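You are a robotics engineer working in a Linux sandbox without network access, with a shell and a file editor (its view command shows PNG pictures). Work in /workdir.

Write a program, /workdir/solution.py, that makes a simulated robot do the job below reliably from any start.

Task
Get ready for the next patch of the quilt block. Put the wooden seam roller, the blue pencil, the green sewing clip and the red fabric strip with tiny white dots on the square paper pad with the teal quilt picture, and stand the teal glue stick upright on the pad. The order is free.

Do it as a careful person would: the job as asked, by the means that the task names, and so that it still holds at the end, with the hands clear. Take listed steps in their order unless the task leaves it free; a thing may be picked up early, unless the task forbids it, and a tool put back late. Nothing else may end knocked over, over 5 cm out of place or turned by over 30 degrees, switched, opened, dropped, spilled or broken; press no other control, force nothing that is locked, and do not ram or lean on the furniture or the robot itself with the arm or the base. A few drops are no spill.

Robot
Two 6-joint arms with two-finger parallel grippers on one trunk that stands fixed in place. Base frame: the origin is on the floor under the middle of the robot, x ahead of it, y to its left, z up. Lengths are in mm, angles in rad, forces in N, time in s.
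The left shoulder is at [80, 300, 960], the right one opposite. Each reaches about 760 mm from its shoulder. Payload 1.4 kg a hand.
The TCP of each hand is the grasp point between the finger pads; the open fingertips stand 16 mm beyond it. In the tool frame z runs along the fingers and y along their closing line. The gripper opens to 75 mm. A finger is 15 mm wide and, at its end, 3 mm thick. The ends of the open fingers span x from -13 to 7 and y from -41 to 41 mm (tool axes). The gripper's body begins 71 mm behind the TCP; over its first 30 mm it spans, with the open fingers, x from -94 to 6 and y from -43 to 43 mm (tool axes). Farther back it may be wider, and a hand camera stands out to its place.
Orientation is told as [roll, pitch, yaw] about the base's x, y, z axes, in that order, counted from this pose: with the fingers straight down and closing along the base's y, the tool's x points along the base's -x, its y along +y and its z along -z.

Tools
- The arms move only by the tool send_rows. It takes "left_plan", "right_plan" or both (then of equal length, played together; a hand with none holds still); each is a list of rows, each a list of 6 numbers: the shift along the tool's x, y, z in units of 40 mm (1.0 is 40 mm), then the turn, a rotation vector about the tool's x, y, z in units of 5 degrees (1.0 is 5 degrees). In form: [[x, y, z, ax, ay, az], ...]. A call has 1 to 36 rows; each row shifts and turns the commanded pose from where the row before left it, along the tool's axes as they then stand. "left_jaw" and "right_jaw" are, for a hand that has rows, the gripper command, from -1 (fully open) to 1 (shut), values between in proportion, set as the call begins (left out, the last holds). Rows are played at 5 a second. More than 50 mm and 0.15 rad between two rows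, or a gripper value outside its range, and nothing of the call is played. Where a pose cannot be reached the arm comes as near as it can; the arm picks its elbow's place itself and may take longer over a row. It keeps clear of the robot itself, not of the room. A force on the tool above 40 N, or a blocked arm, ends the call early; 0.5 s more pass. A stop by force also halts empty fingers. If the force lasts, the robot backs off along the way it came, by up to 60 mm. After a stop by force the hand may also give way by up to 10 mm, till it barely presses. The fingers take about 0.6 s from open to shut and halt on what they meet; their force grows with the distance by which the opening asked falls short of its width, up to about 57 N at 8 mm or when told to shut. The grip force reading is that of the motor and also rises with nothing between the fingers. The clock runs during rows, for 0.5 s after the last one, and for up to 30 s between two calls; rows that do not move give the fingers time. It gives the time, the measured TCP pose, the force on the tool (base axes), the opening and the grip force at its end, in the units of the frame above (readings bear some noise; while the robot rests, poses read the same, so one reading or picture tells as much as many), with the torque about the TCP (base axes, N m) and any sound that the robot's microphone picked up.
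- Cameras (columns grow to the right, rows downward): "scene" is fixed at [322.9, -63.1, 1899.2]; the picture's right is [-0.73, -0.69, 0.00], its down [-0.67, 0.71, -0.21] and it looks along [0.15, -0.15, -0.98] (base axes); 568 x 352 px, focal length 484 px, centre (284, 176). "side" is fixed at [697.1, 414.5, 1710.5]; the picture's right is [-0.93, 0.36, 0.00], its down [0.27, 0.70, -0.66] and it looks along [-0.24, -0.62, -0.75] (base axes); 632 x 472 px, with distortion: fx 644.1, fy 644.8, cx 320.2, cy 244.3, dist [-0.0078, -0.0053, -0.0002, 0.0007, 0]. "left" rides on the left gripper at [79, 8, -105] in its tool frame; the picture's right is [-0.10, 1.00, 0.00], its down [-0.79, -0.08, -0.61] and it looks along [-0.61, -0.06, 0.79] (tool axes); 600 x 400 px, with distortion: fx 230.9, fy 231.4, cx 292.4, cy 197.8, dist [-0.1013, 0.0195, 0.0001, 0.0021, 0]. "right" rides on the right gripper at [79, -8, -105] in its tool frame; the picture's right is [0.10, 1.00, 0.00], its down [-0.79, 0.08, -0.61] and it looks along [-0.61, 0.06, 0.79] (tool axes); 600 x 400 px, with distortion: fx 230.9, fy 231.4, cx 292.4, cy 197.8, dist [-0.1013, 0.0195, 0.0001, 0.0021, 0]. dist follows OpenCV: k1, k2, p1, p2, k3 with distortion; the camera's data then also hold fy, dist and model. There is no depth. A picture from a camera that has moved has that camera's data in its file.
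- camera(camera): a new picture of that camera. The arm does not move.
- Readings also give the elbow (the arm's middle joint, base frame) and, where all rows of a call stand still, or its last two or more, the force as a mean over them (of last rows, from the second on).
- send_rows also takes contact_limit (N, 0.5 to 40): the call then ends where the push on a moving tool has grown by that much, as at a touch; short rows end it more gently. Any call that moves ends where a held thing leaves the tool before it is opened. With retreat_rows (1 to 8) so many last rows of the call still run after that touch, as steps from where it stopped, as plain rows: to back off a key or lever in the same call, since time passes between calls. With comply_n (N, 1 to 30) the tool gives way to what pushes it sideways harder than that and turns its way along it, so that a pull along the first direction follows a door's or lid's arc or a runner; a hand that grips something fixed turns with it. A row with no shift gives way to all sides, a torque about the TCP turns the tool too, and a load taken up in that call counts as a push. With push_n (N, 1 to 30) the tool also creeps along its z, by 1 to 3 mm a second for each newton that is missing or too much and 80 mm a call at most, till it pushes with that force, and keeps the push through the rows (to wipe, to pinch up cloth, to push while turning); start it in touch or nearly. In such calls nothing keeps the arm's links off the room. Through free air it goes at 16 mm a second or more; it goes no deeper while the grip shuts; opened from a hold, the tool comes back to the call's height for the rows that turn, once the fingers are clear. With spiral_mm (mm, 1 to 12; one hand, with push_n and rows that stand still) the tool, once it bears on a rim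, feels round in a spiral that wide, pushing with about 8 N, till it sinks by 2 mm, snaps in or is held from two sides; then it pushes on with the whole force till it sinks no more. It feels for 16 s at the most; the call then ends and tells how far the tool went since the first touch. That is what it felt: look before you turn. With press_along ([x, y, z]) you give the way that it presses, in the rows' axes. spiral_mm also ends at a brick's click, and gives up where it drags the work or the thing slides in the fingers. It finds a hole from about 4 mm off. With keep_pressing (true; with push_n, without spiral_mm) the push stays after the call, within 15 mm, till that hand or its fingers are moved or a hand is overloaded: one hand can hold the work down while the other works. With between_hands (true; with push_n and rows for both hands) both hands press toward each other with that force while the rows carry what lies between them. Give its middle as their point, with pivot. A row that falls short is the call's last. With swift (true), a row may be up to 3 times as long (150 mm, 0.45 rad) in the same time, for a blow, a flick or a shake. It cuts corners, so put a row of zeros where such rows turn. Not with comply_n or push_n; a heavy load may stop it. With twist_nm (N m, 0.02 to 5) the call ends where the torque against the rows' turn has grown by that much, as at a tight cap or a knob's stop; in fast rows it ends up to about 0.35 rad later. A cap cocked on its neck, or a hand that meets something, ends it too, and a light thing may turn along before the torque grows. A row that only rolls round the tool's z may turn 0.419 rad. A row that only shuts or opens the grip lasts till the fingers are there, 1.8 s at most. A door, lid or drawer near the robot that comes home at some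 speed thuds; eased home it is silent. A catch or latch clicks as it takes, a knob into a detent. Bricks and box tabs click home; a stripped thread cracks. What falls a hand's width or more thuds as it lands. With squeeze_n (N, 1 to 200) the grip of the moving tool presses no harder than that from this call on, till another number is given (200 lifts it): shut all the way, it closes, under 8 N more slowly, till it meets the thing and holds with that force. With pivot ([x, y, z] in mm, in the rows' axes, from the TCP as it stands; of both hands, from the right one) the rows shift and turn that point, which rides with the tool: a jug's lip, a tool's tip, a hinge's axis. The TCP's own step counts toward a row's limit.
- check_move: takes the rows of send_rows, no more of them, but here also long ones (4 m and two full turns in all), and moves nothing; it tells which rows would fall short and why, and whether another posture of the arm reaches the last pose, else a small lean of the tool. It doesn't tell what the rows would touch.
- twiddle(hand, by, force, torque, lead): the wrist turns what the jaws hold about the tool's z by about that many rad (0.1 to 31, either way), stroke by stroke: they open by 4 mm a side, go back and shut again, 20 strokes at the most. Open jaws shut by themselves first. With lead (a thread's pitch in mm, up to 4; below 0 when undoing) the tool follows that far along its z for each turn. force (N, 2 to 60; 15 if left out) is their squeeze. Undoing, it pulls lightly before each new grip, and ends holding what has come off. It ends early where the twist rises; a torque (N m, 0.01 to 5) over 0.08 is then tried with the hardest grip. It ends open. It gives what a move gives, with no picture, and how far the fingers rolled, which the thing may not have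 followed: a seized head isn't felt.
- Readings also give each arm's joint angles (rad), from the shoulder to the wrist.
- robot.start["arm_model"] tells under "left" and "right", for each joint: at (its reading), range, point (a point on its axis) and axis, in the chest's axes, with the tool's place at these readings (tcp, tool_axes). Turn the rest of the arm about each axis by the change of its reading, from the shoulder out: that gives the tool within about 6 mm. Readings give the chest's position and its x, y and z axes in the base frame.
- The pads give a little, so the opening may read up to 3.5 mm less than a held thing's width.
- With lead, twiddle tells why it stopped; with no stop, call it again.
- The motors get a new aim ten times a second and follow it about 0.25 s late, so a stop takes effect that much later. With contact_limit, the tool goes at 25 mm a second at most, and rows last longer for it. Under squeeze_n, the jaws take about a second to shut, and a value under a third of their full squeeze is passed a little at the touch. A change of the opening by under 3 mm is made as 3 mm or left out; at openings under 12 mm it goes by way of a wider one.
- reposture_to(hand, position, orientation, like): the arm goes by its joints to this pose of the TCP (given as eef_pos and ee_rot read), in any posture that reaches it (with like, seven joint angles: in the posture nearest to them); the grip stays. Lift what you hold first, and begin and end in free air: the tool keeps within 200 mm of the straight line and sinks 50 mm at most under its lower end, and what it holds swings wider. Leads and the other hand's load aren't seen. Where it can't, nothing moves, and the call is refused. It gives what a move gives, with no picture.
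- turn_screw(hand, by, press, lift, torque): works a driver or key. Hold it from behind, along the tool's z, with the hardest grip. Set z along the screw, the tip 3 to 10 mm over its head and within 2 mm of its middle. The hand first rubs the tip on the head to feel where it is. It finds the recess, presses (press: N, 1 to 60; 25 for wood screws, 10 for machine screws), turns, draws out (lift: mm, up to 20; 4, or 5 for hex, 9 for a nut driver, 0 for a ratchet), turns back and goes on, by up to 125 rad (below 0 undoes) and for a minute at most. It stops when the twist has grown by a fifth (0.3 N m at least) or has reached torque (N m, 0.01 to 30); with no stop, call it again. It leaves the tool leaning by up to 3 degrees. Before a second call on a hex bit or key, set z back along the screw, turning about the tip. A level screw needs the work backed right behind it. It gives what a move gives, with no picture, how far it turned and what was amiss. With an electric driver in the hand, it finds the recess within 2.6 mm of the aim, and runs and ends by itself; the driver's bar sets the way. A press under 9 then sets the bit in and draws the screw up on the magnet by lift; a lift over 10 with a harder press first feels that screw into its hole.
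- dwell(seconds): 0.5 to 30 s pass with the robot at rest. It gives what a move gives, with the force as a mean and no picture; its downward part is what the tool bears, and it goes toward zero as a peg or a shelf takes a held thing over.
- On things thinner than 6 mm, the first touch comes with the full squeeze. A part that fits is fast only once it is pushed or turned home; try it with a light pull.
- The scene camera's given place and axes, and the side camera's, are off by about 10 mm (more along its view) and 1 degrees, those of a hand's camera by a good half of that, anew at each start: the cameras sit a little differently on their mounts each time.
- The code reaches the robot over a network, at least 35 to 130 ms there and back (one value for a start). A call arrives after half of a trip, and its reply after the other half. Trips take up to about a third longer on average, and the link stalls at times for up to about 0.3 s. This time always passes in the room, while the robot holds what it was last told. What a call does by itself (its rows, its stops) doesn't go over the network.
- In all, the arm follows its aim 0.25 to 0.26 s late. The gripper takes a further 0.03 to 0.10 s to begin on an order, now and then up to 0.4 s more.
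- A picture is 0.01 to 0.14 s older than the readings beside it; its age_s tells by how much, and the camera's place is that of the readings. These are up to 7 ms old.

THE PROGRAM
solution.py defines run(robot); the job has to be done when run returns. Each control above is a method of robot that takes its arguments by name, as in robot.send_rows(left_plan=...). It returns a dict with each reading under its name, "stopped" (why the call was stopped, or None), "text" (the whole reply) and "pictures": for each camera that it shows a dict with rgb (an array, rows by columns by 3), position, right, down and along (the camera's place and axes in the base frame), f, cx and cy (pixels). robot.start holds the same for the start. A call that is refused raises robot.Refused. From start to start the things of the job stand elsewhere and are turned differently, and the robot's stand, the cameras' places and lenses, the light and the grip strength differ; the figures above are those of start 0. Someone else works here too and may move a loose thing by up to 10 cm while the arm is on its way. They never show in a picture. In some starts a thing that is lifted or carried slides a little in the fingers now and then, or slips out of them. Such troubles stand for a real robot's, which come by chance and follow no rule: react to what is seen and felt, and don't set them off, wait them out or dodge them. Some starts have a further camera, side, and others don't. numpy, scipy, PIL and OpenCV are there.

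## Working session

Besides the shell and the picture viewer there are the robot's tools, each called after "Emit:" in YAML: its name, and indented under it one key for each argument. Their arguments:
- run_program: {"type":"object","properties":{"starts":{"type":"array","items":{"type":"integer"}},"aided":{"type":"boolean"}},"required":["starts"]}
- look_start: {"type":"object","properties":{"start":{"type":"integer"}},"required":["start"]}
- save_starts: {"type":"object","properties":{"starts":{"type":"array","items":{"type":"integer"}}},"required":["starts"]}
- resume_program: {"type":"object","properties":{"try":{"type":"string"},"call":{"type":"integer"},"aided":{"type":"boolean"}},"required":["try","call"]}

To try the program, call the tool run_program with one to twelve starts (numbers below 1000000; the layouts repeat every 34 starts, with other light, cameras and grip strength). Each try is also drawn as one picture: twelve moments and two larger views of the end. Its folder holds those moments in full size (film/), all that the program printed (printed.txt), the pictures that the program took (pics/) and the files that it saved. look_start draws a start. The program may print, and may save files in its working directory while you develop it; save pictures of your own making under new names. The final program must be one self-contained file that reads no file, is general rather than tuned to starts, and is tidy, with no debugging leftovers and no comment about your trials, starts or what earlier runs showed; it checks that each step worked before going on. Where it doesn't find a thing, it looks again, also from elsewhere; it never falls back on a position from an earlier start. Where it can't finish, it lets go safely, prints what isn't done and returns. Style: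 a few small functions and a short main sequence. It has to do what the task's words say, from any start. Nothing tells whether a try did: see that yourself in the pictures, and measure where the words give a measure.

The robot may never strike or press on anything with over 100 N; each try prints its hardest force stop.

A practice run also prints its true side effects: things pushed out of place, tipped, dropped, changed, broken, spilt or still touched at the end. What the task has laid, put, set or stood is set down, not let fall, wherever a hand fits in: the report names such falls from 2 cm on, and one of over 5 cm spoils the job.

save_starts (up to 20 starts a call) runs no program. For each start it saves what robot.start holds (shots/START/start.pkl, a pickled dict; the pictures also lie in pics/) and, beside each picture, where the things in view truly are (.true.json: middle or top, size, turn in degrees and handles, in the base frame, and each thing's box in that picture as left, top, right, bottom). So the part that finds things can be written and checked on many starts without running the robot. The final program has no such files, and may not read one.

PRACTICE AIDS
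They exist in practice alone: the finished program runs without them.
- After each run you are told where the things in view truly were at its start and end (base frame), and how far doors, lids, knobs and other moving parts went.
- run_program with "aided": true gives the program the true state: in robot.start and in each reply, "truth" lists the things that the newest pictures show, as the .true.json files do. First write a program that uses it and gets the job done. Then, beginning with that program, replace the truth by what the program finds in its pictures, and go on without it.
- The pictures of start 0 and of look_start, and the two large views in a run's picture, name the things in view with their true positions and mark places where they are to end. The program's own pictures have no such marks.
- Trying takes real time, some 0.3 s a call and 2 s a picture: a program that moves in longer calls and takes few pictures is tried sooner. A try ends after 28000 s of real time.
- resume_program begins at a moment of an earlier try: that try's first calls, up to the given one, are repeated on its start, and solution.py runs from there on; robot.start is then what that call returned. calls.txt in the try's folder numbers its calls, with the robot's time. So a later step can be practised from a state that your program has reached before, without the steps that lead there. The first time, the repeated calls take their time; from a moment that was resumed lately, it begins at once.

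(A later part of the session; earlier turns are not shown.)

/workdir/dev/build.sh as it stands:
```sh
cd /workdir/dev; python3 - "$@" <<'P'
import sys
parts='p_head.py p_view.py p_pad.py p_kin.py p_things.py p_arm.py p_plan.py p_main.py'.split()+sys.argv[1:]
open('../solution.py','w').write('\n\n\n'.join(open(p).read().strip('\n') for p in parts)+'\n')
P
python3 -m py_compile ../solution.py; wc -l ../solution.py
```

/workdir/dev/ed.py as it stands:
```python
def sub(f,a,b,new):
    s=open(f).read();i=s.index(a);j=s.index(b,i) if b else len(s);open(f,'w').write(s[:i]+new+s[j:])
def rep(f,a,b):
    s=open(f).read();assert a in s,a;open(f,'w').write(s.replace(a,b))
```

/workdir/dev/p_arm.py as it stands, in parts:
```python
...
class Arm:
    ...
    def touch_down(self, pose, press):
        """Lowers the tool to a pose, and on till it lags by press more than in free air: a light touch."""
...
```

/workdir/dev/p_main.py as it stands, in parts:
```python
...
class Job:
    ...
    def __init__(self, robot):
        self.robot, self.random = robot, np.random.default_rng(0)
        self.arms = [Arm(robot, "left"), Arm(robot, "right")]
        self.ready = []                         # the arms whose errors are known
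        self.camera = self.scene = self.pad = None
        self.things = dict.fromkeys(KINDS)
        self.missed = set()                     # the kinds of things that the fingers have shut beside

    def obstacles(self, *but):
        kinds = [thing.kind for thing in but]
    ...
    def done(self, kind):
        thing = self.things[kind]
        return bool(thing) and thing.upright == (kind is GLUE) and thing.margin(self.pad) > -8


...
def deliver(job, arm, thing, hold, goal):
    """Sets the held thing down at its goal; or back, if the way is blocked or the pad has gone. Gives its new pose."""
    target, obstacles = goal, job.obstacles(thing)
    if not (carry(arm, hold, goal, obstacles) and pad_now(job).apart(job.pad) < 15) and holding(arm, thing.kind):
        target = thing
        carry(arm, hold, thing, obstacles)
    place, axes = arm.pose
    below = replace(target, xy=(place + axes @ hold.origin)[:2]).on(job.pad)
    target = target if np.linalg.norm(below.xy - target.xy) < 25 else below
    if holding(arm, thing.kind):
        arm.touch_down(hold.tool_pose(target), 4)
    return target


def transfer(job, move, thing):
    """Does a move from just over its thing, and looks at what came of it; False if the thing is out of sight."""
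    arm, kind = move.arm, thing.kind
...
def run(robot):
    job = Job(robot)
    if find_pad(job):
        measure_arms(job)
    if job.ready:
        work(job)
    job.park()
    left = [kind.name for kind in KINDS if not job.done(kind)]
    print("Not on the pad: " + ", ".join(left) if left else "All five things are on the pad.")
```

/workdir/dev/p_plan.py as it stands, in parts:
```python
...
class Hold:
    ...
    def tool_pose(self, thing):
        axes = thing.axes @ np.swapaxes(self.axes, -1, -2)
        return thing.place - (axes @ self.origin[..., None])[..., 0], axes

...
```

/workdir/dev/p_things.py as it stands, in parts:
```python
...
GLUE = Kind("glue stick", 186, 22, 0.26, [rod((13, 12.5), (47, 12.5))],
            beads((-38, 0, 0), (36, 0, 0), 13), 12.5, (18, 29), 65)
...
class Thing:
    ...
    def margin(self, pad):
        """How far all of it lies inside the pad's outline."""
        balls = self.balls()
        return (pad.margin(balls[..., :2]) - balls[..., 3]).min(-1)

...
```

Emit:
run_program:
  starts: [78,70,73,80]
  aided: true

```text
start 78: the program ran to its end; ended at 459 s after 214 calls; force stops 0; side effects: sewing clip was let fall 4 cm into its place; picture: runs/019_start78/film.png
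truly, at the start (base frame, mm): dotted fabric strip middle [589.0, 24.0, 902.0], its own corners [[540.0, 48.0, 900.0], [546.0, 12.0, 900.0], [638.0, 2.0, 900.0], [632.0, 39.0, 900.0]], 100% lying open; foundation paper pad middle [455.0, 188.0, 903.0], turned 81.0 degrees; seam roller middle [543.0, 427.0, 911.0], turned 25.0 degrees; pencil middle [427.0, -14.0, 904.0], turned -33.0 degrees; sewing clip middle [477.0, -106.0, 904.0], turned -96.0 degrees; glue stick middle [660.0, 170.0, 942.0], turned -90.0 degrees; green clip jaw middle [477.0, -107.0, 908.0], turned to -0.0 degrees (shut 0.0, open 36.0); seam roller wheel middle [599.0, 453.0, 915.0], turned to 9.5 degrees (shut 0.0, open 360.0); glue stick cap middle [660.0, 170.0, 982.0], turned -90.0 degrees; spare bobbin middle [678.0, -437.0, 912.0], turned -90.0 degrees; wound bobbin middle [678.0, -473.0, 912.0], turned -90.0 degrees; wound bobbin middle [718.0, -437.0, 912.0], turned -90.0 degrees; bobbin tray middle [720.0, -455.0, 908.0], turned -90.0 degrees; seam allowance ruler middle [723.0, -145.0, 904.0], turned -4.0 degrees; spare bobbin middle [718.0, -473.0, 912.0], turned -90.0 degrees
truly, at the end (base frame, mm): dotted fabric strip middle [479.0, 137.0, 915.0], its own corners [[428.0, 149.0, 908.0], [439.0, 126.0, 907.0], [528.0, 125.0, 912.0], [518.0, 144.0, 907.0]], 58% lying open; foundation paper pad middle [455.0, 188.0, 903.0], turned 81.0 degrees; seam roller middle [441.0, 186.0, 918.0], turned 3.0 degrees; pencil middle [445.0, 226.0, 911.0], turned 21.0 degrees; sewing clip middle [417.0, 115.0, 911.0], turned -150.0 degrees; glue stick middle [417.0, 245.0, 947.0], turned -118.0 degrees; glue stick cap middle [417.0, 245.0, 987.0], turned -118.0 degrees
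truly, parts that move: green clip jaw turns from 0 (shut) to 36 (open) degrees: -0 at the start, -0 to -0 on the way, -0 at the end; seam roller wheel turns from 0 (shut) to 360 (open) degrees: 9.5 at the start, 8.1 to 11.7 on the way, 8.5 at the end; iron heat dial turns from 0 (shut) to 210 (open) degrees: 0 at the start, 0 to 0 on the way, 0 at the end; sewing machine power switch turns from -14 (shut) to 14 (open) degrees: 14 at the start, 14 to 14 on the way, 14 at the end; speed slider slides from 0 (shut) to 40 (open) mm: 0 at the start, 0 to 0 on the way, 0 at the end; iron steam button slides from 0 (shut) to 4 (open) mm: -0 at the start, -0 to -0 on the way, -0 at the end; iron spray button slides from 0 (shut) to 4 (open) mm: -0 at the start, -0 to -0 on the way, -0 at the end; thread tension dial turns from -90 (shut) to 90 (open) degrees: -0 at the start, -0 to -0 on the way, -0 at the end
All five things are on the pad.
sim 459 s, real 318 s

start 70: the program ran to its end; ended at 496 s after 235 calls; force stops 0; side effects: none; picture: runs/019_start70/film.png
truly, at the start (base frame, mm): dotted fabric strip middle [589.0, 124.0, 902.0], its own corners [[540.0, 148.0, 900.0], [546.0, 112.0, 900.0], [638.0, 102.0, 900.0], [632.0, 139.0, 900.0]], 100% lying open; foundation paper pad middle [503.0, 273.0, 903.0], turned -80.0 degrees; seam roller middle [477.0, 435.0, 911.0], turned 169.0 degrees; pencil middle [488.0, 59.0, 904.0], turned -159.0 degrees; sewing clip middle [499.0, 135.0, 904.0], turned 84.0 degrees; glue stick middle [660.0, 270.0, 942.0], turned -90.0 degrees; seam roller wheel middle [417.0, 446.0, 915.0], turned to 9.5 degrees (shut 0.0, open 360.0); green clip jaw middle [499.0, 136.0, 908.0], turned to -0.0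 degrees (shut 0.0, open 36.0); glue stick cap middle [660.0, 270.0, 982.0], turned -90.0 degrees; spare bobbin middle [678.0, -337.0, 912.0], turned -90.0 degrees; wound bobbin middle [678.0, -373.0, 912.0], turned -90.0 degrees; wound bobbin middle [718.0, -337.0, 912.0], turned -90.0 degrees; bobbin tray middle [720.0, -355.0, 908.0], turned -90.0 degrees; spare bobbin middle [718.0, -373.0, 912.0], turned -90.0 degrees
truly, at the end (base frame, mm): dotted fabric strip middle [491.0, 321.0, 913.0], its own corners [[452.0, 288.0, 907.0], [486.0, 285.0, 907.0], [532.0, 346.0, 907.0], [498.0, 359.0, 908.0]], 83% lying open; foundation paper pad middle [512.0, 275.0, 903.0], turned -78.0 degrees; seam roller middle [544.0, 224.0, 918.0], turned 178.0 degrees; pencil middle [523.0, 256.0, 911.0], turned 178.0 degrees; sewing clip middle [558.0, 289.0, 911.0], turned 135.0 degrees; glue stick middle [594.0, 283.0, 947.0], turned -98.0 degrees; seam roller wheel middle [482.0, 226.0, 922.0], turned to 9.1 degrees (shut 0.0, open 360.0); green clip jaw middle [557.0, 290.0, 915.0], turned to -0.0 degrees (shut 0.0, open 36.0)
truly, parts that move: seam roller wheel turns from 0 (shut) to 360 (open) degrees: 9.5 at the start, 8.4 to 9.5 on the way, 9.1 at the end; green clip jaw turns from 0 (shut) to 36 (open) degrees: -0 at the start, -0 to -0 on the way, -0 at the end; iron heat dial turns from 0 (shut) to 210 (open) degrees: 0 at the start, 0 to 0 on the way, 0 at the end; sewing machine power switch turns from -14 (shut) to 14 (open) degrees: 14 at the start, 14 to 14 on the way, 14 at the end; stitch length dial turns from -60 (shut) to 60 (open) degrees: -60 at the start, -60 to -60 on the way, -60 at the end; thread tension dial turns from -90 (shut) to 90 (open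) degrees: -0 at the start, -0 to -0 on the way, -0 at the end; thread take-up lever turns from 0 (shut) to 48 (open) degrees: 0.2 at the start, 0.2 to 0.2 on the way, 0.2 at the end; bobbin cover slides from 0 (shut) to 45 (open) mm: 0 at the start, 0 to 0 on the way, 0 at the end
All five things are on the pad.
sim 496 s, real 351 s

start 73: the program ran to its end; ended at 516 s after 238 calls; force stops 0; side effects: none; picture: runs/019_start73/film.png
truly, at the start (base frame, mm): dotted fabric strip middle [589.0, -276.0, 902.0], its own corners [[540.0, -252.0, 900.0], [546.0, -288.0, 900.0], [638.0, -298.0, 900.0], [632.0, -261.0, 900.0]], 100% lying open; foundation paper pad middle [485.0, -123.0, 903.0], turned -11.0 degrees; seam roller middle [530.0, 149.0, 911.0], turned 24.0 degrees; pencil middle [586.0, -359.0, 905.0], turned 41.0 degrees; sewing clip middle [429.0, -362.0, 904.0], turned 138.0 degrees; glue stick middle [660.0, -130.0, 942.0], turned -90.0 degrees; green clip jaw middle [428.0, -361.0, 908.0], turned to -0.0 degrees (shut 0.0, open 36.0); seam roller wheel middle [586.0, 174.0, 915.0], turned to 9.5 degrees (shut 0.0, open 360.0); iron cord middle [669.0, 365.0, 921.0]; glue stick cap middle [660.0, -130.0, 982.0], turned -90.0 degrees; pale dotted fabric strip middle [733.0, -267.0, 903.0], its own corners [[680.0, -233.0, 903.0], [678.0, -270.0, 903.0], [787.0, -298.0, 903.0], [788.0, -261.0, 903.0]], 100% lying open; pale flowered fabric strip middle [735.0, -271.0, 904.0], its own corners [[678.0, -244.0, 904.0], [681.0, -281.0, 903.0], [792.0, -295.0, 903.0], [789.0, -258.0, 903.0]], 100% lying open; dark striped fabric strip middle [733.0, -351.0, 903.0], its own corners [[666.0, -317.0, 903.0], [665.0, -354.0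, 903.0], [800.0, -382.0, 904.0], [801.0, -345.0, 904.0]], 100% lying open; plain fabric strip middle [736.0, -275.0, 905.0], its own corners [[678.0, -251.0, 907.0], [682.0, -286.0, 903.0], [794.0, -298.0, 903.0], [790.0, -261.0, 904.0]], 100% lying open; dark leafy fabric strip middle [734.0, -356.0, 905.0], its own corners [[668.0, -321.0, 904.0], [666.0, -357.0, 903.0], [800.0, -388.0, 903.0], [802.0, -352.0, 905.0]], 100% lying open; seam allowance ruler middle [723.0, -445.0, 904.0], turned -4.0 degrees
truly, at the end (base frame, mm): dotted fabric strip middle [510.0, -185.0, 914.0], its own corners [[461.0, -168.0, 907.0], [469.0, -193.0, 907.0], [558.0, -200.0, 909.0], [549.0, -178.0, 907.0]], 58% lying open; foundation paper pad middle [485.0, -124.0, 903.0], turned -11.0 degrees; seam roller middle [501.0, -73.0, 918.0], turned -11.0 degrees; pencil middle [484.0, -129.0, 911.0], turned -11.0 degrees; sewing clip middle [451.0, -94.0, 911.0], turned 169.0 degrees; glue stick middle [506.0, -154.0, 947.0], turned -117.0 degrees
truly, parts that move: green clip jaw turns from 0 (shut) to 36 (open) degrees: -0 at the start, -0 to -0 on the way, -0 at the end; seam roller wheel turns from 0 (shut) to 360 (open) degrees: 9.5 at the start, -28.1 to 35.3 on the way, 30 at the end; iron heat dial turns from 0 (shut) to 210 (open) degrees: 0 at the start, 0 to 0 on the way, 0 at the end; thread tension dial turns from -90 (shut) to 90 (open) degrees: -0 at the start, -0 to -0 on the way, -0 at the end; presser foot lever turns from 0 (shut) to 50 (open) degrees: 49.4 at the start, 49.4 to 49.4 on the way, 49.4 at the end; bobbin cover slides from 0 (shut) to 45 (open) mm: 0 at the start, 0 to 0 on the way, 0 at the end; presser foot slides from 0 (shut) to 9 (open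) mm: 8.9 at the start, 8.9 to 8.9 on the way, 8.9 at the end; thread take-up lever turns from 0 (shut) to 48 (open) degrees: 0.2 at the start, 0.2 to 0.2 on the way, 0.2 at the end
All five things are on the pad.
sim 516 s, real 354 s

start 80: the program ran to its end; ended at 522 s after 230 calls; force stops 0; side effects: pencil was let fall 3 cm into its place; sewing clip was let fall 3 cm into its place; picture: runs/019_start80/film.png
truly, at the start (base frame, mm): dotted fabric strip middle [539.0, -226.0, 902.0], its own corners [[490.0, -202.0, 900.0], [496.0, -238.0, 900.0], [588.0, -248.0, 900.0], [582.0, -211.0, 900.0]], 100% lying open; foundation paper pad middle [424.0, -67.0, 903.0], turned 6.0 degrees; seam roller middle [368.0, 108.0, 911.0], turned -140.0 degrees; pencil middle [456.0, -347.0, 904.0], turned 24.0 degrees; sewing clip middle [323.0, -235.0, 904.0], turned 48.0 degrees; glue stick middle [610.0, -80.0, 942.0], turned -90.0 degrees; seam roller wheel middle [320.0, 68.0, 915.0], turned to 9.5 degrees (shut 0.0, open 360.0); green clip jaw middle [324.0, -234.0, 908.0], turned to -0.0 degrees (shut 0.0, open 36.0); iron cord middle [619.0, 415.0, 921.0]
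truly, at the end (base frame, mm): dotted fabric strip middle [419.0, -90.0, 914.0], its own corners [[368.0, -81.0, 908.0], [379.0, -105.0, 907.0], [470.0, -97.0, 910.0], [458.0, -77.0, 907.0]], 71% lying open; foundation paper pad middle [424.0, -66.0, 903.0], turned 6.0 degrees; seam roller middle [417.0, -11.0, 918.0], turned -173.0 degrees; pencil middle [418.0, -41.0, 911.0], turned 21.0 degrees; sewing clip middle [363.0, -138.0, 911.0], turned -62.0 degrees; glue stick middle [490.0, -125.0, 947.0], turned -40.0 degrees; spare bobbin middle [628.0, -687.0, 912.0], turned -90.0 degrees; iron cord middle [619.0, 415.0, 921.0]; wound bobbin middle [628.0, -723.0, 912.0], turned -90.0 degrees
truly, parts that move: seam roller wheel turns from 0 (shut) to 360 (open) degrees: 9.5 at the start, 8 to 9.5 on the way, 8.7 at the end; green clip jaw turns from 0 (shut) to 36 (open) degrees: -0 at the start, -0 to -0 on the way, -0 at the end; iron heat dial turns from 0 (shut) to 210 (open) degrees: 0 at the start, 0 to 0 on the way, 0 at the end; thread tension dial turns from -90 (shut) to 90 (open) degrees: -0 at the start, -0 to -0 on the way, -0 at the end; thread take-up lever turns from 0 (shut) to 48 (open) degrees: 0.2 at the start, 0.2 to 0.2 on the way, 0.2 at the end; bobbin cover slides from 0 (shut) to 45 (open) mm: 0 at the start, 0 to 0 on the way, 0 at the end; presser foot slides from 0 (shut) to 9 (open) mm: 8.9 at the start, 8.9 to 8.9 on the way, 8.9 at the end; presser foot lever turns from 0 (shut) to 50 (open) degrees: 49.4 at the start, 49.4 to 49.4 on the way, 49.4 at the end
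All five things are on the pad.
sim 522 s, real 366 s
```

```bash
cd /workdir/runs; for s in 78 70 73 80; do echo == $s; grep -n -i -E "DROP|glue|stick" 019_start$s/dbg.txt | cut -c1-170 | tail -22; done
```

```text
== 78
28: 261.7 DROPPED sewing clip at 0.75 [407.  125.4 958.5] w 0.0
29: 261.7   dropped TRUE [413.2 126.1] -150 {'tilt': 0, 'foot_top_z': [907.0, 915.0]} INHAND [  1.7  -0.9 -38.7]
37: 308.7 DROPPED pencil at 0.48 [451.   97.3 962.4] w 0.0
38: 308.7   dropped TRUE [444.8  81.9] -14 {'tilt': 68, 'foot_top_z': [899.0, 909.0]} INHAND [  3.9 -17.2 -37. ]
60: 403.9 PLAN glue stick left tilt 55 lean 0 skew -40 [659. 180.] -> [403.2 260.3] -69 m24
61: 413.3   find#30 hand stick: [657. 180.]    0 up c0.90 m-123 err [ 2.2 -0.6] -0
62: 416.2   find#31 hand stick: [657. 182.]    0 up c0.91 m-123 err [ 0.2 -0.7] -0
64: 437.8 DROPPED glue stick at 0.89 [410.8 261.4 995.4] w 0.0
65: 437.8   dropped TRUE [415.3 259.1] -118 {'tilt': 0, 'foot_top_z': [907.0, 987.0]} INHAND [  0.3   0.7 -92.2]
66: 444.6   find#33 hand stick: [413.2 261.9]  -69 up c0.82 m26 err [-1.5 -3.1] 0
67: 455.2   find#36 hand stick: [413.  259.7]  -69 up c0.80 m29 err [ 0.5 -2.3] 0
== 70
13: 180.0 DROPPED fabric strip at 0.55 [564.8 199.8 961.8] w 0.0
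14: 180.0   dropped TRUE [568.6 198.4] 2 {'top_z': 913.0, 'lies_open': 0.97} INHAND [ 11.4   0.6 -29.8]
33: 274.8 DROPPED sewing clip at 0.72 [550.6 295.3 961.4] w 0.0
34: 274.8   dropped TRUE [549.  294.3] 134 {'tilt': 0, 'foot_top_z': [907.0, 915.0]} INHAND [  2.4  -0.9 -32.8]
71: 445.5 PLAN glue stick left tilt 50 lean 0 skew -30 [655. 279.] -> [513.2 295.4] -62 m70
72: 453.5   find#32 hand stick: [655. 277.]    0 up c0.89 m-61 err [4.  0.9] 0
73: 456.4   find#33 hand stick: [658. 278.]    0 up c0.89 m-65 err [3.  3.9] 0
75: 473.3 DROPPED glue stick at 0.52 [582.3 289.7 995. ] w 0.0
76: 473.3   dropped TRUE [588.  293.5] -98 {'tilt': 0, 'foot_top_z': [907.0, 987.0]} INHAND [  0.4   7.8 -89.7]
77: 480.8   find#35 hand stick: [588.3 291.7]  -62 up c0.89 m1 err [1.8 0.5] 0
78: 491.2   find#38 hand stick: [587.4 291.2]  -62 up c0.85 m2 err [ 2.4 -0.3] 0
== 73
28: 252.0 DROPPED sewing clip at 0.32 [ 425.4 -319.6  959.7] w 0.0
29: 252.0   dropped TRUE [ 425.9 -318.5] 140 {'tilt': 0, 'foot_top_z': [900.0, 908.0]} INHAND [  2.5   3.3 -43.1]
59: 394.9 DROPPED seam roller at 0.39 [511.6 123.8 957.9] w 0.0
60: 394.9   dropped TRUE [538.8 108.3] -31 {'tilt': 3, 'foot_top_z': [896.0, 926.0]} INHAND [ 31.8  -2.3 -42.1]
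71: 460.6 PLAN glue stick right tilt 50 lean 0 skew 0 [ 643. -134.] -> [ 411.9 -175.1] -41 m24
72: 470.9   find#36 hand stick: [ 644. -133.]    0 up c0.91 m-96 err [0.3 1.9] -0
73: 473.7   find#37 hand stick: [ 644. -134.]    0 up c0.92 m-96 err [1.3 1.9] -0
75: 492.2 DROPPED glue stick at 0.61 [ 488.8 -156.4  994.3] w 0.0
76: 492.2   dropped TRUE [ 488.  -156.5] -117 {'tilt': 0, 'foot_top_z': [907.0, 987.0]} INHAND [ -0.2   1.5 -93.9]
77: 499.4   find#39 hand stick: [ 486.9 -158.7]  -41 up c0.89 m54 err [ 2.5 -0. ] 0
78: 510.7   find#42 hand stick: [ 486.2 -158.1]  -41 up c0.88 m54 err [ 2.2 -1. ] 0
== 80
19: 199.6 DROPPED fabric strip at 0.99 [422.6 -93.9 958.8] w 0.0
20: 199.6   dropped TRUE [425.8 -98.1] 3 {'top_z': 924.0, 'lies_open': 0.69} INHAND [  5.1  -2.3 -23.6]
27: 248.7 DROPPED sewing clip at 0.92 [ 370.8 -146.   958.2] w 0.0
28: 248.7   dropped TRUE [ 368.9 -145.1] -62 {'tilt': 0, 'foot_top_z': [907.0, 915.0]} INHAND [  3.2  -0.8 -34. ]
36: 290.8 DROPPED pencil at 0.98 [432.2 -42.2 959.5] w 0.0
37: 290.8   dropped TRUE [425.7 -49.1] 20 {'tilt': 18, 'foot_top_z': [906.0, 916.0]} INHAND [ -6.3  -2.2 -36.9]
50: 353.8 PLAN glue stick right tilt 45 lean 0 skew 0 [617. -90.] -> [ 494.3 -122.2] 5 m20
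51: 364.2   find#25 hand stick: [621. -89.]    0 up c0.92 m-109 err [-1.7  4. ] -0
52: 367.0   find#26 hand stick: [619. -89.]    0 up c0.92 m-107 err [-1.7  2. ] -0
54: 384.8 DROPPED glue stick at 0.60 [ 537.3 -108.9  995.3] w 0.0
55: 384.8   dropped TRUE [ 597.4 -121.3] -72 {'tilt': 89, 'foot_top_z': [899.0, 930.0]} INHAND [  54.6   -7.7 -120.6]
56: 391.2   find#28 hand stick: [ 609.3 -122. ]   10 c0.85 m-130 err [ 4.3 11.1] 82 <<<<
57: 397.9   find#-1 scene stick: [ 609.9 -123.8]   20 c0.81 m-129 err [ 6.3 11.1] -88 <<<<
58: 397.9 PLAN glue stick right tilt 35 lean -0 skew 0 [ 609.9 -123.8] -> [347.5 154.1] 85 m-187
59: 407.4   find#30 hand stick: [ 613.7 -122.5]   20 c0.84 m-133 err [ 6.2 15.1] -88 <<<<
60: 411.1   find#31 hand stick: [ 610.6 -119.4]   16 c0.86 m-131 err [ 2.2 13.1] 88 <<<<
66: 441.3   find#33 hand stick: [347.6 155.1]   84 c0.88 m-188 err [ 1.5 16. ] -89 <<<<
67: 451.0 PLAN glue stick left tilt -30 lean 0 skew 0 [347.7 147.3] -> [ 490.5 -131.5] -25 m19
68: 457.5   find#35 hand stick: [345.7 146.3]   89 c0.88 m-180 err [0.7 7. ] -84
69: 463.1   find#36 hand stick: [344.7 146.3]   87 c0.89 m-180 err [-0.3  6.9] -86
75: 501.4   find#38 hand stick: [ 499.1 -132.2]  -25 up c0.87 m17 err [1.4 2.8] 0
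76: 516.6   find#41 hand stick: [ 492.4 -134.6]  -25 up c0.85 m16 err [-2.  -3.4] 0
```

View /workdir/runs/019_start70/film.png

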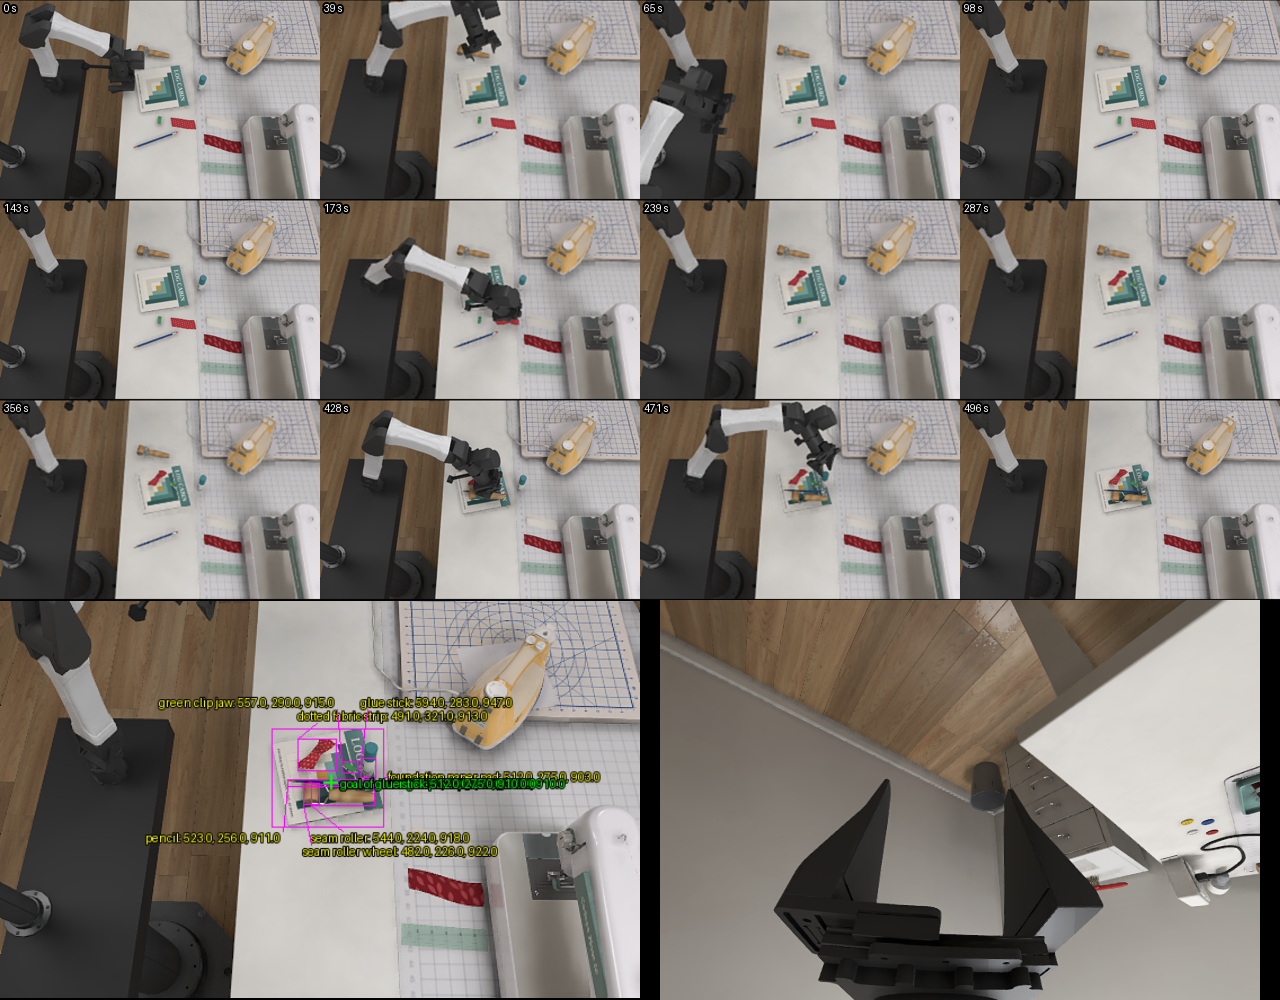

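```bash
cd /workdir/dev; python3 - <<'P'
from ed import *
rep('p_main.py','''        self.missed = set()                     # the kinds of things that the fingers have shut beside
''','''        self.missed = set()                     # the kinds of things that the fingers have shut beside
        self.fallen = set()                     # those that have slipped out and are yet to be set down
''')
rep('p_main.py','''        return bool(thing) and thing.upright == (kind is GLUE) and thing.margin(self.pad) > -8
''','''        placed = thing and thing.upright == (kind is GLUE) and thing.margin(self.pad) > -8
        return bool(placed) and kind not in self.fallen
''')
rep('p_main.py','''        arm.touch_down(hold.tool_pose(target), 4)
    return target
''','''        arm.touch_down(hold.tool_pose(target), 4)
        job.fallen.discard(thing.kind)
    else:
        job.fallen.add(thing.kind)
    return target
''')
rep('p_main.py','''"Not on the pad: "''','''"Not set down on the pad: "''')
P
sh build.sh dbg.py f2.py
```

```text
1298 ../solution.py
```

Emit:
run_program:
  starts: [78,80,70,71,72,76]
  aided: true

```text
start 78: the program ran to its end; ended at 568 s after 274 calls; force stops 0; side effects: seam roller tipped; picture: runs/020_start78/film.png
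truly, at the start (base frame, mm): dotted fabric strip middle [589.0, 24.0, 902.0], its own corners [[540.0, 48.0, 900.0], [546.0, 12.0, 900.0], [638.0, 2.0, 900.0], [632.0, 39.0, 900.0]], 100% lying open; foundation paper pad middle [455.0, 188.0, 903.0], turned 81.0 degrees; seam roller middle [543.0, 427.0, 911.0], turned 25.0 degrees; pencil middle [427.0, -14.0, 904.0], turned -33.0 degrees; sewing clip middle [477.0, -106.0, 904.0], turned -96.0 degrees; glue stick middle [660.0, 170.0, 942.0], turned -90.0 degrees; green clip jaw middle [477.0, -107.0, 908.0], turned to -0.0 degrees (shut 0.0, open 36.0); seam roller wheel middle [599.0, 453.0, 915.0], turned to 9.5 degrees (shut 0.0, open 360.0); glue stick cap middle [660.0, 170.0, 982.0], turned -90.0 degrees; spare bobbin middle [678.0, -437.0, 912.0], turned -90.0 degrees; wound bobbin middle [678.0, -473.0, 912.0], turned -90.0 degrees; wound bobbin middle [718.0, -437.0, 912.0], turned -90.0 degrees; bobbin tray middle [720.0, -455.0, 908.0], turned -90.0 degrees; seam allowance ruler middle [723.0, -145.0, 904.0], turned -4.0 degrees; spare bobbin middle [718.0, -473.0, 912.0], turned -90.0 degrees
truly, at the end (base frame, mm): dotted fabric strip middle [502.0, 212.0, 915.0], its own corners [[486.0, 261.0, 908.0], [471.0, 240.0, 907.0], [521.0, 165.0, 911.0], [530.0, 183.0, 907.0]], 56% lying open; foundation paper pad middle [460.0, 190.0, 903.0], turned 81.0 degrees; seam roller middle [403.0, 223.0, 918.0], turned -83.0 degrees; pencil middle [447.0, 199.0, 911.0], turned -85.0 degrees; sewing clip middle [418.0, 125.0, 911.0], turned -145.0 degrees; glue stick middle [487.0, 162.0, 947.0], turned -50.0 degrees
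truly, parts that move: green clip jaw turns from 0 (shut) to 36 (open) degrees: -0 at the start, -0 to -0 on the way, -0 at the end; seam roller wheel turns from 0 (shut) to 360 (open) degrees: 9.5 at the start, 7.8 to 10 on the way, 7.8 at the end; iron heat dial turns from 0 (shut) to 210 (open) degrees: 0 at the start, 0 to 0 on the way, 0 at the end; sewing machine power switch turns from -14 (shut) to 14 (open) degrees: 14 at the start, 14 to 14 on the way, 14 at the end; speed slider slides from 0 (shut) to 40 (open) mm: 0 at the start, 0 to 0 on the way, 0 at the end; iron steam button slides from 0 (shut) to 4 (open) mm: -0 at the start, -0 to -0 on the way, -0 at the end; iron spray button slides from 0 (shut) to 4 (open) mm: -0 at the start, -0 to -0 on the way, -0 at the end; thread tension dial turns from -90 (shut) to 90 (open) degrees: -0 at the start, -0 to -0 on the way, -0 at the end
All five things are on the pad.
sim 568 s, real 446 s

start 80: the program ran to its end; ended at 506 s after 237 calls; force stops 0; side effects: none; picture: runs/020_start80/film.png
truly, at the start (base frame, mm): dotted fabric strip middle [539.0, -226.0, 902.0], its own corners [[490.0, -202.0, 900.0], [496.0, -238.0, 900.0], [588.0, -248.0, 900.0], [582.0, -211.0, 900.0]], 100% lying open; foundation paper pad middle [424.0, -67.0, 903.0], turned 6.0 degrees; seam roller middle [368.0, 108.0, 911.0], turned -140.0 degrees; pencil middle [456.0, -347.0, 904.0], turned 24.0 degrees; sewing clip middle [323.0, -235.0, 904.0], turned 48.0 degrees; glue stick middle [610.0, -80.0, 942.0], turned -90.0 degrees; seam roller wheel middle [320.0, 68.0, 915.0], turned to 9.5 degrees (shut 0.0, open 360.0); green clip jaw middle [324.0, -234.0, 908.0], turned to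 -0.0 degrees (shut 0.0, open 36.0); iron cord middle [619.0, 415.0, 921.0]
truly, at the end (base frame, mm): dotted fabric strip middle [416.0, -50.0, 909.0], its own corners [[425.0, -103.0, 907.0], [451.0, -77.0, 907.0], [408.0, 2.0, 907.0], [381.0, -23.0, 907.0]], 100% lying open; foundation paper pad middle [430.0, -74.0, 903.0], turned 7.0 degrees; seam roller middle [486.0, -67.0, 918.0], turned 112.0 degrees; pencil middle [369.0, -71.0, 911.0], turned -70.0 degrees; sewing clip middle [418.0, -132.0, 911.0], turned -69.0 degrees; glue stick middle [461.0, -118.0, 947.0], turned -99.0 degrees; spare bobbin middle [628.0, -687.0, 912.0], turned -90.0 degrees; iron cord middle [619.0, 415.0, 921.0]; wound bobbin middle [628.0, -723.0, 912.0], turned -90.0 degrees
truly, parts that move: seam roller wheel turns from 0 (shut) to 360 (open) degrees: 9.5 at the start, 9.2 to 32 on the way, 28.3 at the end; green clip jaw turns from 0 (shut) to 36 (open) degrees: -0 at the start, -0 to -0 on the way, -0 at the end; iron heat dial turns from 0 (shut) to 210 (open) degrees: 0 at the start, 0 to 0 on the way, 0 at the end; thread tension dial turns from -90 (shut) to 90 (open) degrees: -0 at the start, -0 to -0 on the way, -0 at the end; thread take-up lever turns from 0 (shut) to 48 (open) degrees: 0.2 at the start, 0.2 to 0.2 on the way, 0.2 at the end; bobbin cover slides from 0 (shut) to 45 (open) mm: 0 at the start, 0 to 0 on the way, 0 at the end; presser foot slides from 0 (shut) to 9 (open) mm: 8.9 at the start, 8.9 to 8.9 on the way, 8.9 at the end; presser foot lever turns from 0 (shut) to 50 (open) degrees: 49.4 at the start, 49.4 to 49.4 on the way, 49.4 at the end
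All five things are on the pad.
sim 506 s, real 410 s

start 70: the program ran to its end; ended at 570 s after 286 calls; force stops 0; side effects: none; picture: runs/020_start70/film.png
truly, at the start (base frame, mm): dotted fabric strip middle [589.0, 124.0, 902.0], its own corners [[540.0, 148.0, 900.0], [546.0, 112.0, 900.0], [638.0, 102.0, 900.0], [632.0, 139.0, 900.0]], 100% lying open; foundation paper pad middle [503.0, 273.0, 903.0], turned -80.0 degrees; seam roller middle [477.0, 435.0, 911.0], turned 169.0 degrees; pencil middle [488.0, 59.0, 904.0], turned -159.0 degrees; sewing clip middle [499.0, 135.0, 904.0], turned 84.0 degrees; glue stick middle [660.0, 270.0, 942.0], turned -90.0 degrees; seam roller wheel middle [417.0, 446.0, 915.0], turned to 9.5 degrees (shut 0.0, open 360.0); green clip jaw middle [499.0, 136.0, 908.0], turned to -0.0 degrees (shut 0.0, open 36.0); glue stick cap middle [660.0, 270.0, 982.0], turned -90.0 degrees; spare bobbin middle [678.0, -337.0, 912.0], turned -90.0 degrees; wound bobbin middle [678.0, -373.0, 912.0], turned -90.0 degrees; wound bobbin middle [718.0, -337.0, 912.0], turned -90.0 degrees; bobbin tray middle [720.0, -355.0, 908.0], turned -90.0 degrees; spare bobbin middle [718.0, -373.0, 912.0], turned -90.0 degrees
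truly, at the end (base frame, mm): dotted fabric strip middle [523.0, 323.0, 911.0], its own corners [[477.0, 316.0, 907.0], [498.0, 288.0, 907.0], [569.0, 344.0, 907.0], [535.0, 358.0, 907.0]], 89% lying open; foundation paper pad middle [503.0, 272.0, 903.0], turned -79.0 degrees; seam roller middle [511.0, 217.0, 918.0], turned 176.0 degrees; pencil middle [515.0, 263.0, 911.0], turned 161.0 degrees; sewing clip middle [434.0, 320.0, 911.0], turned 160.0 degrees; glue stick middle [554.0, 282.0, 947.0], turned -119.0 degrees; green clip jaw middle [433.0, 320.0, 915.0], turned to -0.0 degrees (shut 0.0, open 36.0); seam roller wheel middle [449.0, 221.0, 922.0], turned to 9.2 degrees (shut 0.0, open 360.0); glue stick cap middle [554.0, 282.0, 987.0], turned -119.0 degrees
truly, parts that move: seam roller wheel turns from 0 (shut) to 360 (open) degrees: 9.5 at the start, 9.2 to 9.5 on the way, 9.2 at the end; green clip jaw turns from 0 (shut) to 36 (open) degrees: -0 at the start, -0 to -0 on the way, -0 at the end; iron heat dial turns from 0 (shut) to 210 (open) degrees: 0 at the start, 0 to 0 on the way, 0 at the end; sewing machine power switch turns from -14 (shut) to 14 (open) degrees: 14 at the start, 14 to 14 on the way, 14 at the end; stitch length dial turns from -60 (shut) to 60 (open) degrees: -60 at the start, -60 to -60 on the way, -60 at the end; thread tension dial turns from -90 (shut) to 90 (open) degrees: -0 at the start, -0 to -0 on the way, -0 at the end; thread take-up lever turns from 0 (shut) to 48 (open) degrees: 0.2 at the start, 0.2 to 0.2 on the way, 0.2 at the end; bobbin cover slides from 0 (shut) to 45 (open) mm: 0 at the start, 0 to 0 on the way, 0 at the end
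All five things are on the pad.
sim 570 s, real 443 s

start 71: the program ran to its end; ended at 717 s after 343 calls; force stops 0; side effects: none; picture: runs/020_start71/film.png
truly, at the start (base frame, mm): dotted fabric strip middle [539.0, -26.0, 902.0], its own corners [[490.0, -2.0, 900.0], [496.0, -38.0, 900.0], [588.0, -48.0, 900.0], [582.0, -11.0, 900.0]], 100% lying open; foundation paper pad middle [404.0, 202.0, 903.0], turned -136.0 degrees; seam roller middle [458.0, 429.0, 911.0], turned -178.0 degrees; pencil middle [416.0, -177.0, 904.0], turned 158.0 degrees; sewing clip middle [374.0, -86.0, 904.0], turned -48.0 degrees; glue stick middle [610.0, 120.0, 942.0], turned -90.0 degrees; seam roller wheel middle [396.0, 427.0, 915.0], turned to 9.5 degrees (shut 0.0, open 360.0); glue stick cap middle [610.0, 120.0, 982.0], turned -90.0 degrees; spare bobbin middle [628.0, -487.0, 912.0], turned -90.0 degrees; green clip jaw middle [375.0, -87.0, 908.0], turned to -0.0 degrees (shut 0.0, open 36.0); wound bobbin middle [628.0, -523.0, 912.0], turned -90.0 degrees; wound bobbin middle [668.0, -487.0, 912.0], turned -90.0 degrees
truly, at the end (base frame, mm): dotted fabric strip middle [426.0, 152.0, 909.0], its own corners [[379.0, 129.0, 907.0], [408.0, 112.0, 907.0], [474.0, 173.0, 907.0], [442.0, 193.0, 907.0]], 100% lying open; foundation paper pad middle [423.0, 185.0, 903.0], turned -133.0 degrees; seam roller middle [383.0, 224.0, 918.0], turned -118.0 degrees; pencil middle [479.0, 94.0, 904.0], turned -134.0 degrees; sewing clip middle [431.0, 225.0, 911.0], turned 78.0 degrees; glue stick middle [465.0, 219.0, 947.0], turned -93.0 degrees; iron cord middle [619.0, 615.0, 921.0]; wound bobbin middle [628.0, -523.0, 912.0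], turned -90.0 degrees; spare bobbin middle [628.0, -487.0, 912.0], turned -90.0 degrees; green clip jaw middle [431.0, 226.0, 915.0], turned to -0.0 degrees (shut 0.0, open 36.0); glue stick cap middle [465.0, 219.0, 987.0], turned -93.0 degrees; seam roller wheel middle [354.0, 170.0, 922.0], turned to 69.1 degrees (shut 0.0, open 360.0); spare bobbin middle [668.0, -523.0, 912.0], turned -90.0 degrees
truly, parts that move: seam roller wheel turns from 0 (shut) to 360 (open) degrees: 9.5 at the start, 9.5 to 69.2 on the way, 69.1 at the end; green clip jaw turns from 0 (shut) to 36 (open) degrees: -0 at the start, -0 to -0 on the way, -0 at the end; iron heat dial turns from 0 (shut) to 210 (open) degrees: 0 at the start, 0 to 0 on the way, 0 at the end; sewing machine power switch turns from -14 (shut) to 14 (open) degrees: 14 at the start, 14 to 14 on the way, 14 at the end; speed slider slides from 0 (shut) to 40 (open) mm: 0 at the start, 0 to 0 on the way, 0 at the end; thread tension dial turns from -90 (shut) to 90 (open) degrees: -0 at the start, -0 to -0 on the way, -0 at the end; bobbin cover slides from 0 (shut) to 45 (open) mm: 0 at the start, 0 to 0 on the way, 0 at the end; iron steam button slides from 0 (shut) to 4 (open) mm: -0 at the start, -0 to -0 on the way, -0 at the end
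Not set down on the pad: pencil
sim 716 s, real 540 s

start 72: the program ran to its end; ended at 502 s after 237 calls; force stops 0; side effects: none; picture: runs/020_start72/film.png
truly, at the start (base frame, mm): dotted fabric strip middle [539.0, -26.0, 902.0], its own corners [[490.0, -2.0, 900.0], [496.0, -38.0, 900.0], [588.0, -48.0, 900.0], [582.0, -11.0, 900.0]], 100% lying open; foundation paper pad middle [385.0, 128.0, 903.0], turned 16.0 degrees; seam roller middle [431.0, 380.0, 911.0], turned -147.0 degrees; pencil middle [371.0, -188.0, 904.0], turned -180.0 degrees; sewing clip middle [360.0, -61.0, 904.0], turned 18.0 degrees; glue stick middle [610.0, 120.0, 942.0], turned -90.0 degrees; seam roller wheel middle [380.0, 346.0, 915.0], turned to 9.5 degrees (shut 0.0, open 360.0); glue stick cap middle [610.0, 120.0, 982.0], turned -90.0 degrees; green clip jaw middle [361.0, -61.0, 908.0], turned to -0.0 degrees (shut 0.0, open 36.0); spare bobbin middle [628.0, -487.0, 912.0], turned -90.0 degrees; wound bobbin middle [628.0, -523.0, 912.0], turned -90.0 degrees; wound bobbin middle [668.0, -487.0, 912.0], turned -90.0 degrees; spare bobbin middle [668.0, -523.0, 912.0], turned -90.0 degrees; bobbin tray middle [670.0, -505.0, 908.0], turned -90.0 degrees
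truly, at the end (base frame, mm): dotted fabric strip middle [409.0, 136.0, 909.0], its own corners [[371.0, 98.0, 907.0], [406.0, 92.0, 907.0], [448.0, 170.0, 907.0], [412.0, 180.0, 907.0]], 100% lying open; foundation paper pad middle [387.0, 126.0, 903.0], turned 16.0 degrees; seam roller middle [376.0, 166.0, 918.0], turned -134.0 degrees; pencil middle [414.0, 67.0, 911.0], turned -179.0 degrees; glue stick middle [327.0, 171.0, 947.0], turned -49.0 degrees; iron cord middle [619.0, 615.0, 921.0]; wound bobbin middle [628.0, -523.0, 912.0], turned -90.0 degrees; spare bobbin middle [628.0, -487.0, 912.0], turned -90.0 degrees; glue stick cap middle [327.0, 171.0, 987.0], turned -49.0 degrees; spare bobbin middle [668.0, -523.0, 912.0], turned -90.0 degrees; wound bobbin middle [668.0, -487.0, 912.0], turned -90.0 degrees; bobbin tray middle [670.0, -505.0, 908.0], turned -90.0 degrees
truly, parts that move: seam roller wheel turns from 0 (shut) to 360 (open) degrees: 9.5 at the start, 8.8 to 9.5 on the way, 9.2 at the end; green clip jaw turns from 0 (shut) to 36 (open) degrees: -0 at the start, -0 to 0.1 on the way, -0 at the end; iron heat dial turns from 0 (shut) to 210 (open) degrees: 0 at the start, 0 to 0 on the way, 0 at the end; sewing machine power switch turns from -14 (shut) to 14 (open) degrees: 14 at the start, 14 to 14 on the way, 14 at the end; speed slider slides from 0 (shut) to 40 (open) mm: 0 at the start, 0 to 0 on the way, 0 at the end; thread tension dial turns from -90 (shut) to 90 (open) degrees: -0 at the start, -0 to -0 on the way, -0 at the end; bobbin cover slides from 0 (shut) to 45 (open) mm: 0 at the start, 0 to 0 on the way, 0 at the end; iron steam button slides from 0 (shut) to 4 (open) mm: -0 at the start, -0 to -0 on the way, -0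 at the end
All five things are on the pad.
sim 502 s, real 386 s

start 76: the program ran to its end; ended at 559 s after 261 calls; force stops 0; side effects: none; picture: runs/020_start76/film.png
truly, at the start (base frame, mm): dotted fabric strip middle [539.0, -226.0, 902.0], its own corners [[490.0, -202.0, 900.0], [496.0, -238.0, 900.0], [588.0, -248.0, 900.0], [582.0, -211.0, 900.0]], 100% lying open; foundation paper pad middle [452.0, -59.0, 903.0], turned -91.0 degrees; seam roller middle [440.0, 122.0, 911.0], turned -54.0 degrees; pencil middle [517.0, -388.0, 904.0], turned -126.0 degrees; sewing clip middle [330.0, -242.0, 904.0], turned 175.0 degrees; glue stick middle [610.0, -80.0, 942.0], turned -90.0 degrees; green clip jaw middle [329.0, -242.0, 908.0], turned to -0.0 degrees (shut 0.0, open 36.0); seam roller wheel middle [476.0, 71.0, 915.0], turned to 9.5 degrees (shut 0.0, open 360.0); iron cord middle [619.0, 415.0, 921.0]
truly, at the end (base frame, mm): dotted fabric strip middle [438.0, 13.0, 910.0], its own corners [[388.0, 22.0, 907.0], [401.0, -9.0, 907.0], [489.0, 10.0, 907.0], [465.0, 38.0, 907.0]], 94% lying open; foundation paper pad middle [450.0, -51.0, 903.0], turned -86.0 degrees; seam roller middle [442.0, -52.0, 918.0], turned -11.0 degrees; pencil middle [466.0, -106.0, 911.0], turned 169.0 degrees; sewing clip middle [404.0, -121.0, 911.0], turned 169.0 degrees; glue stick middle [514.0, -10.0, 947.0], turned -35.0 degrees; spare bobbin middle [628.0, -687.0, 912.0], turned -90.0 degrees; iron cord middle [619.0, 415.0, 921.0]; wound bobbin middle [628.0, -723.0, 912.0], turned -90.0 degrees
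truly, parts that move: green clip jaw turns from 0 (shut) to 36 (open) degrees: -0 at the start, -0 to -0 on the way, -0 at the end; seam roller wheel turns from 0 (shut) to 360 (open) degrees: 9.5 at the start, 7.7 to 10.2 on the way, 9.1 at the end; iron heat dial turns from 0 (shut) to 210 (open) degrees: 0 at the start, 0 to 0 on the way, 0 at the end; iron steam button slides from 0 (shut) to 4 (open) mm: -0 at the start, -0 to -0 on the way, -0 at the end; thread tension dial turns from -90 (shut) to 90 (open) degrees: -0 at the start, -0 to -0 on the way, -0 at the end; thread take-up lever turns from 0 (shut) to 48 (open) degrees: 0.2 at the start, 0.2 to 0.2 on the way, 0.2 at the end; bobbin cover slides from 0 (shut) to 45 (open) mm: 0 at the start, 0 to 0 on the way, 0 at the end; sewing machine power switch turns from -14 (shut) to 14 (open) degrees: 14 at the start, 14 to 14 on the way, 14 at the end
All five things are on the pad.
sim 559 s, real 459 s
```

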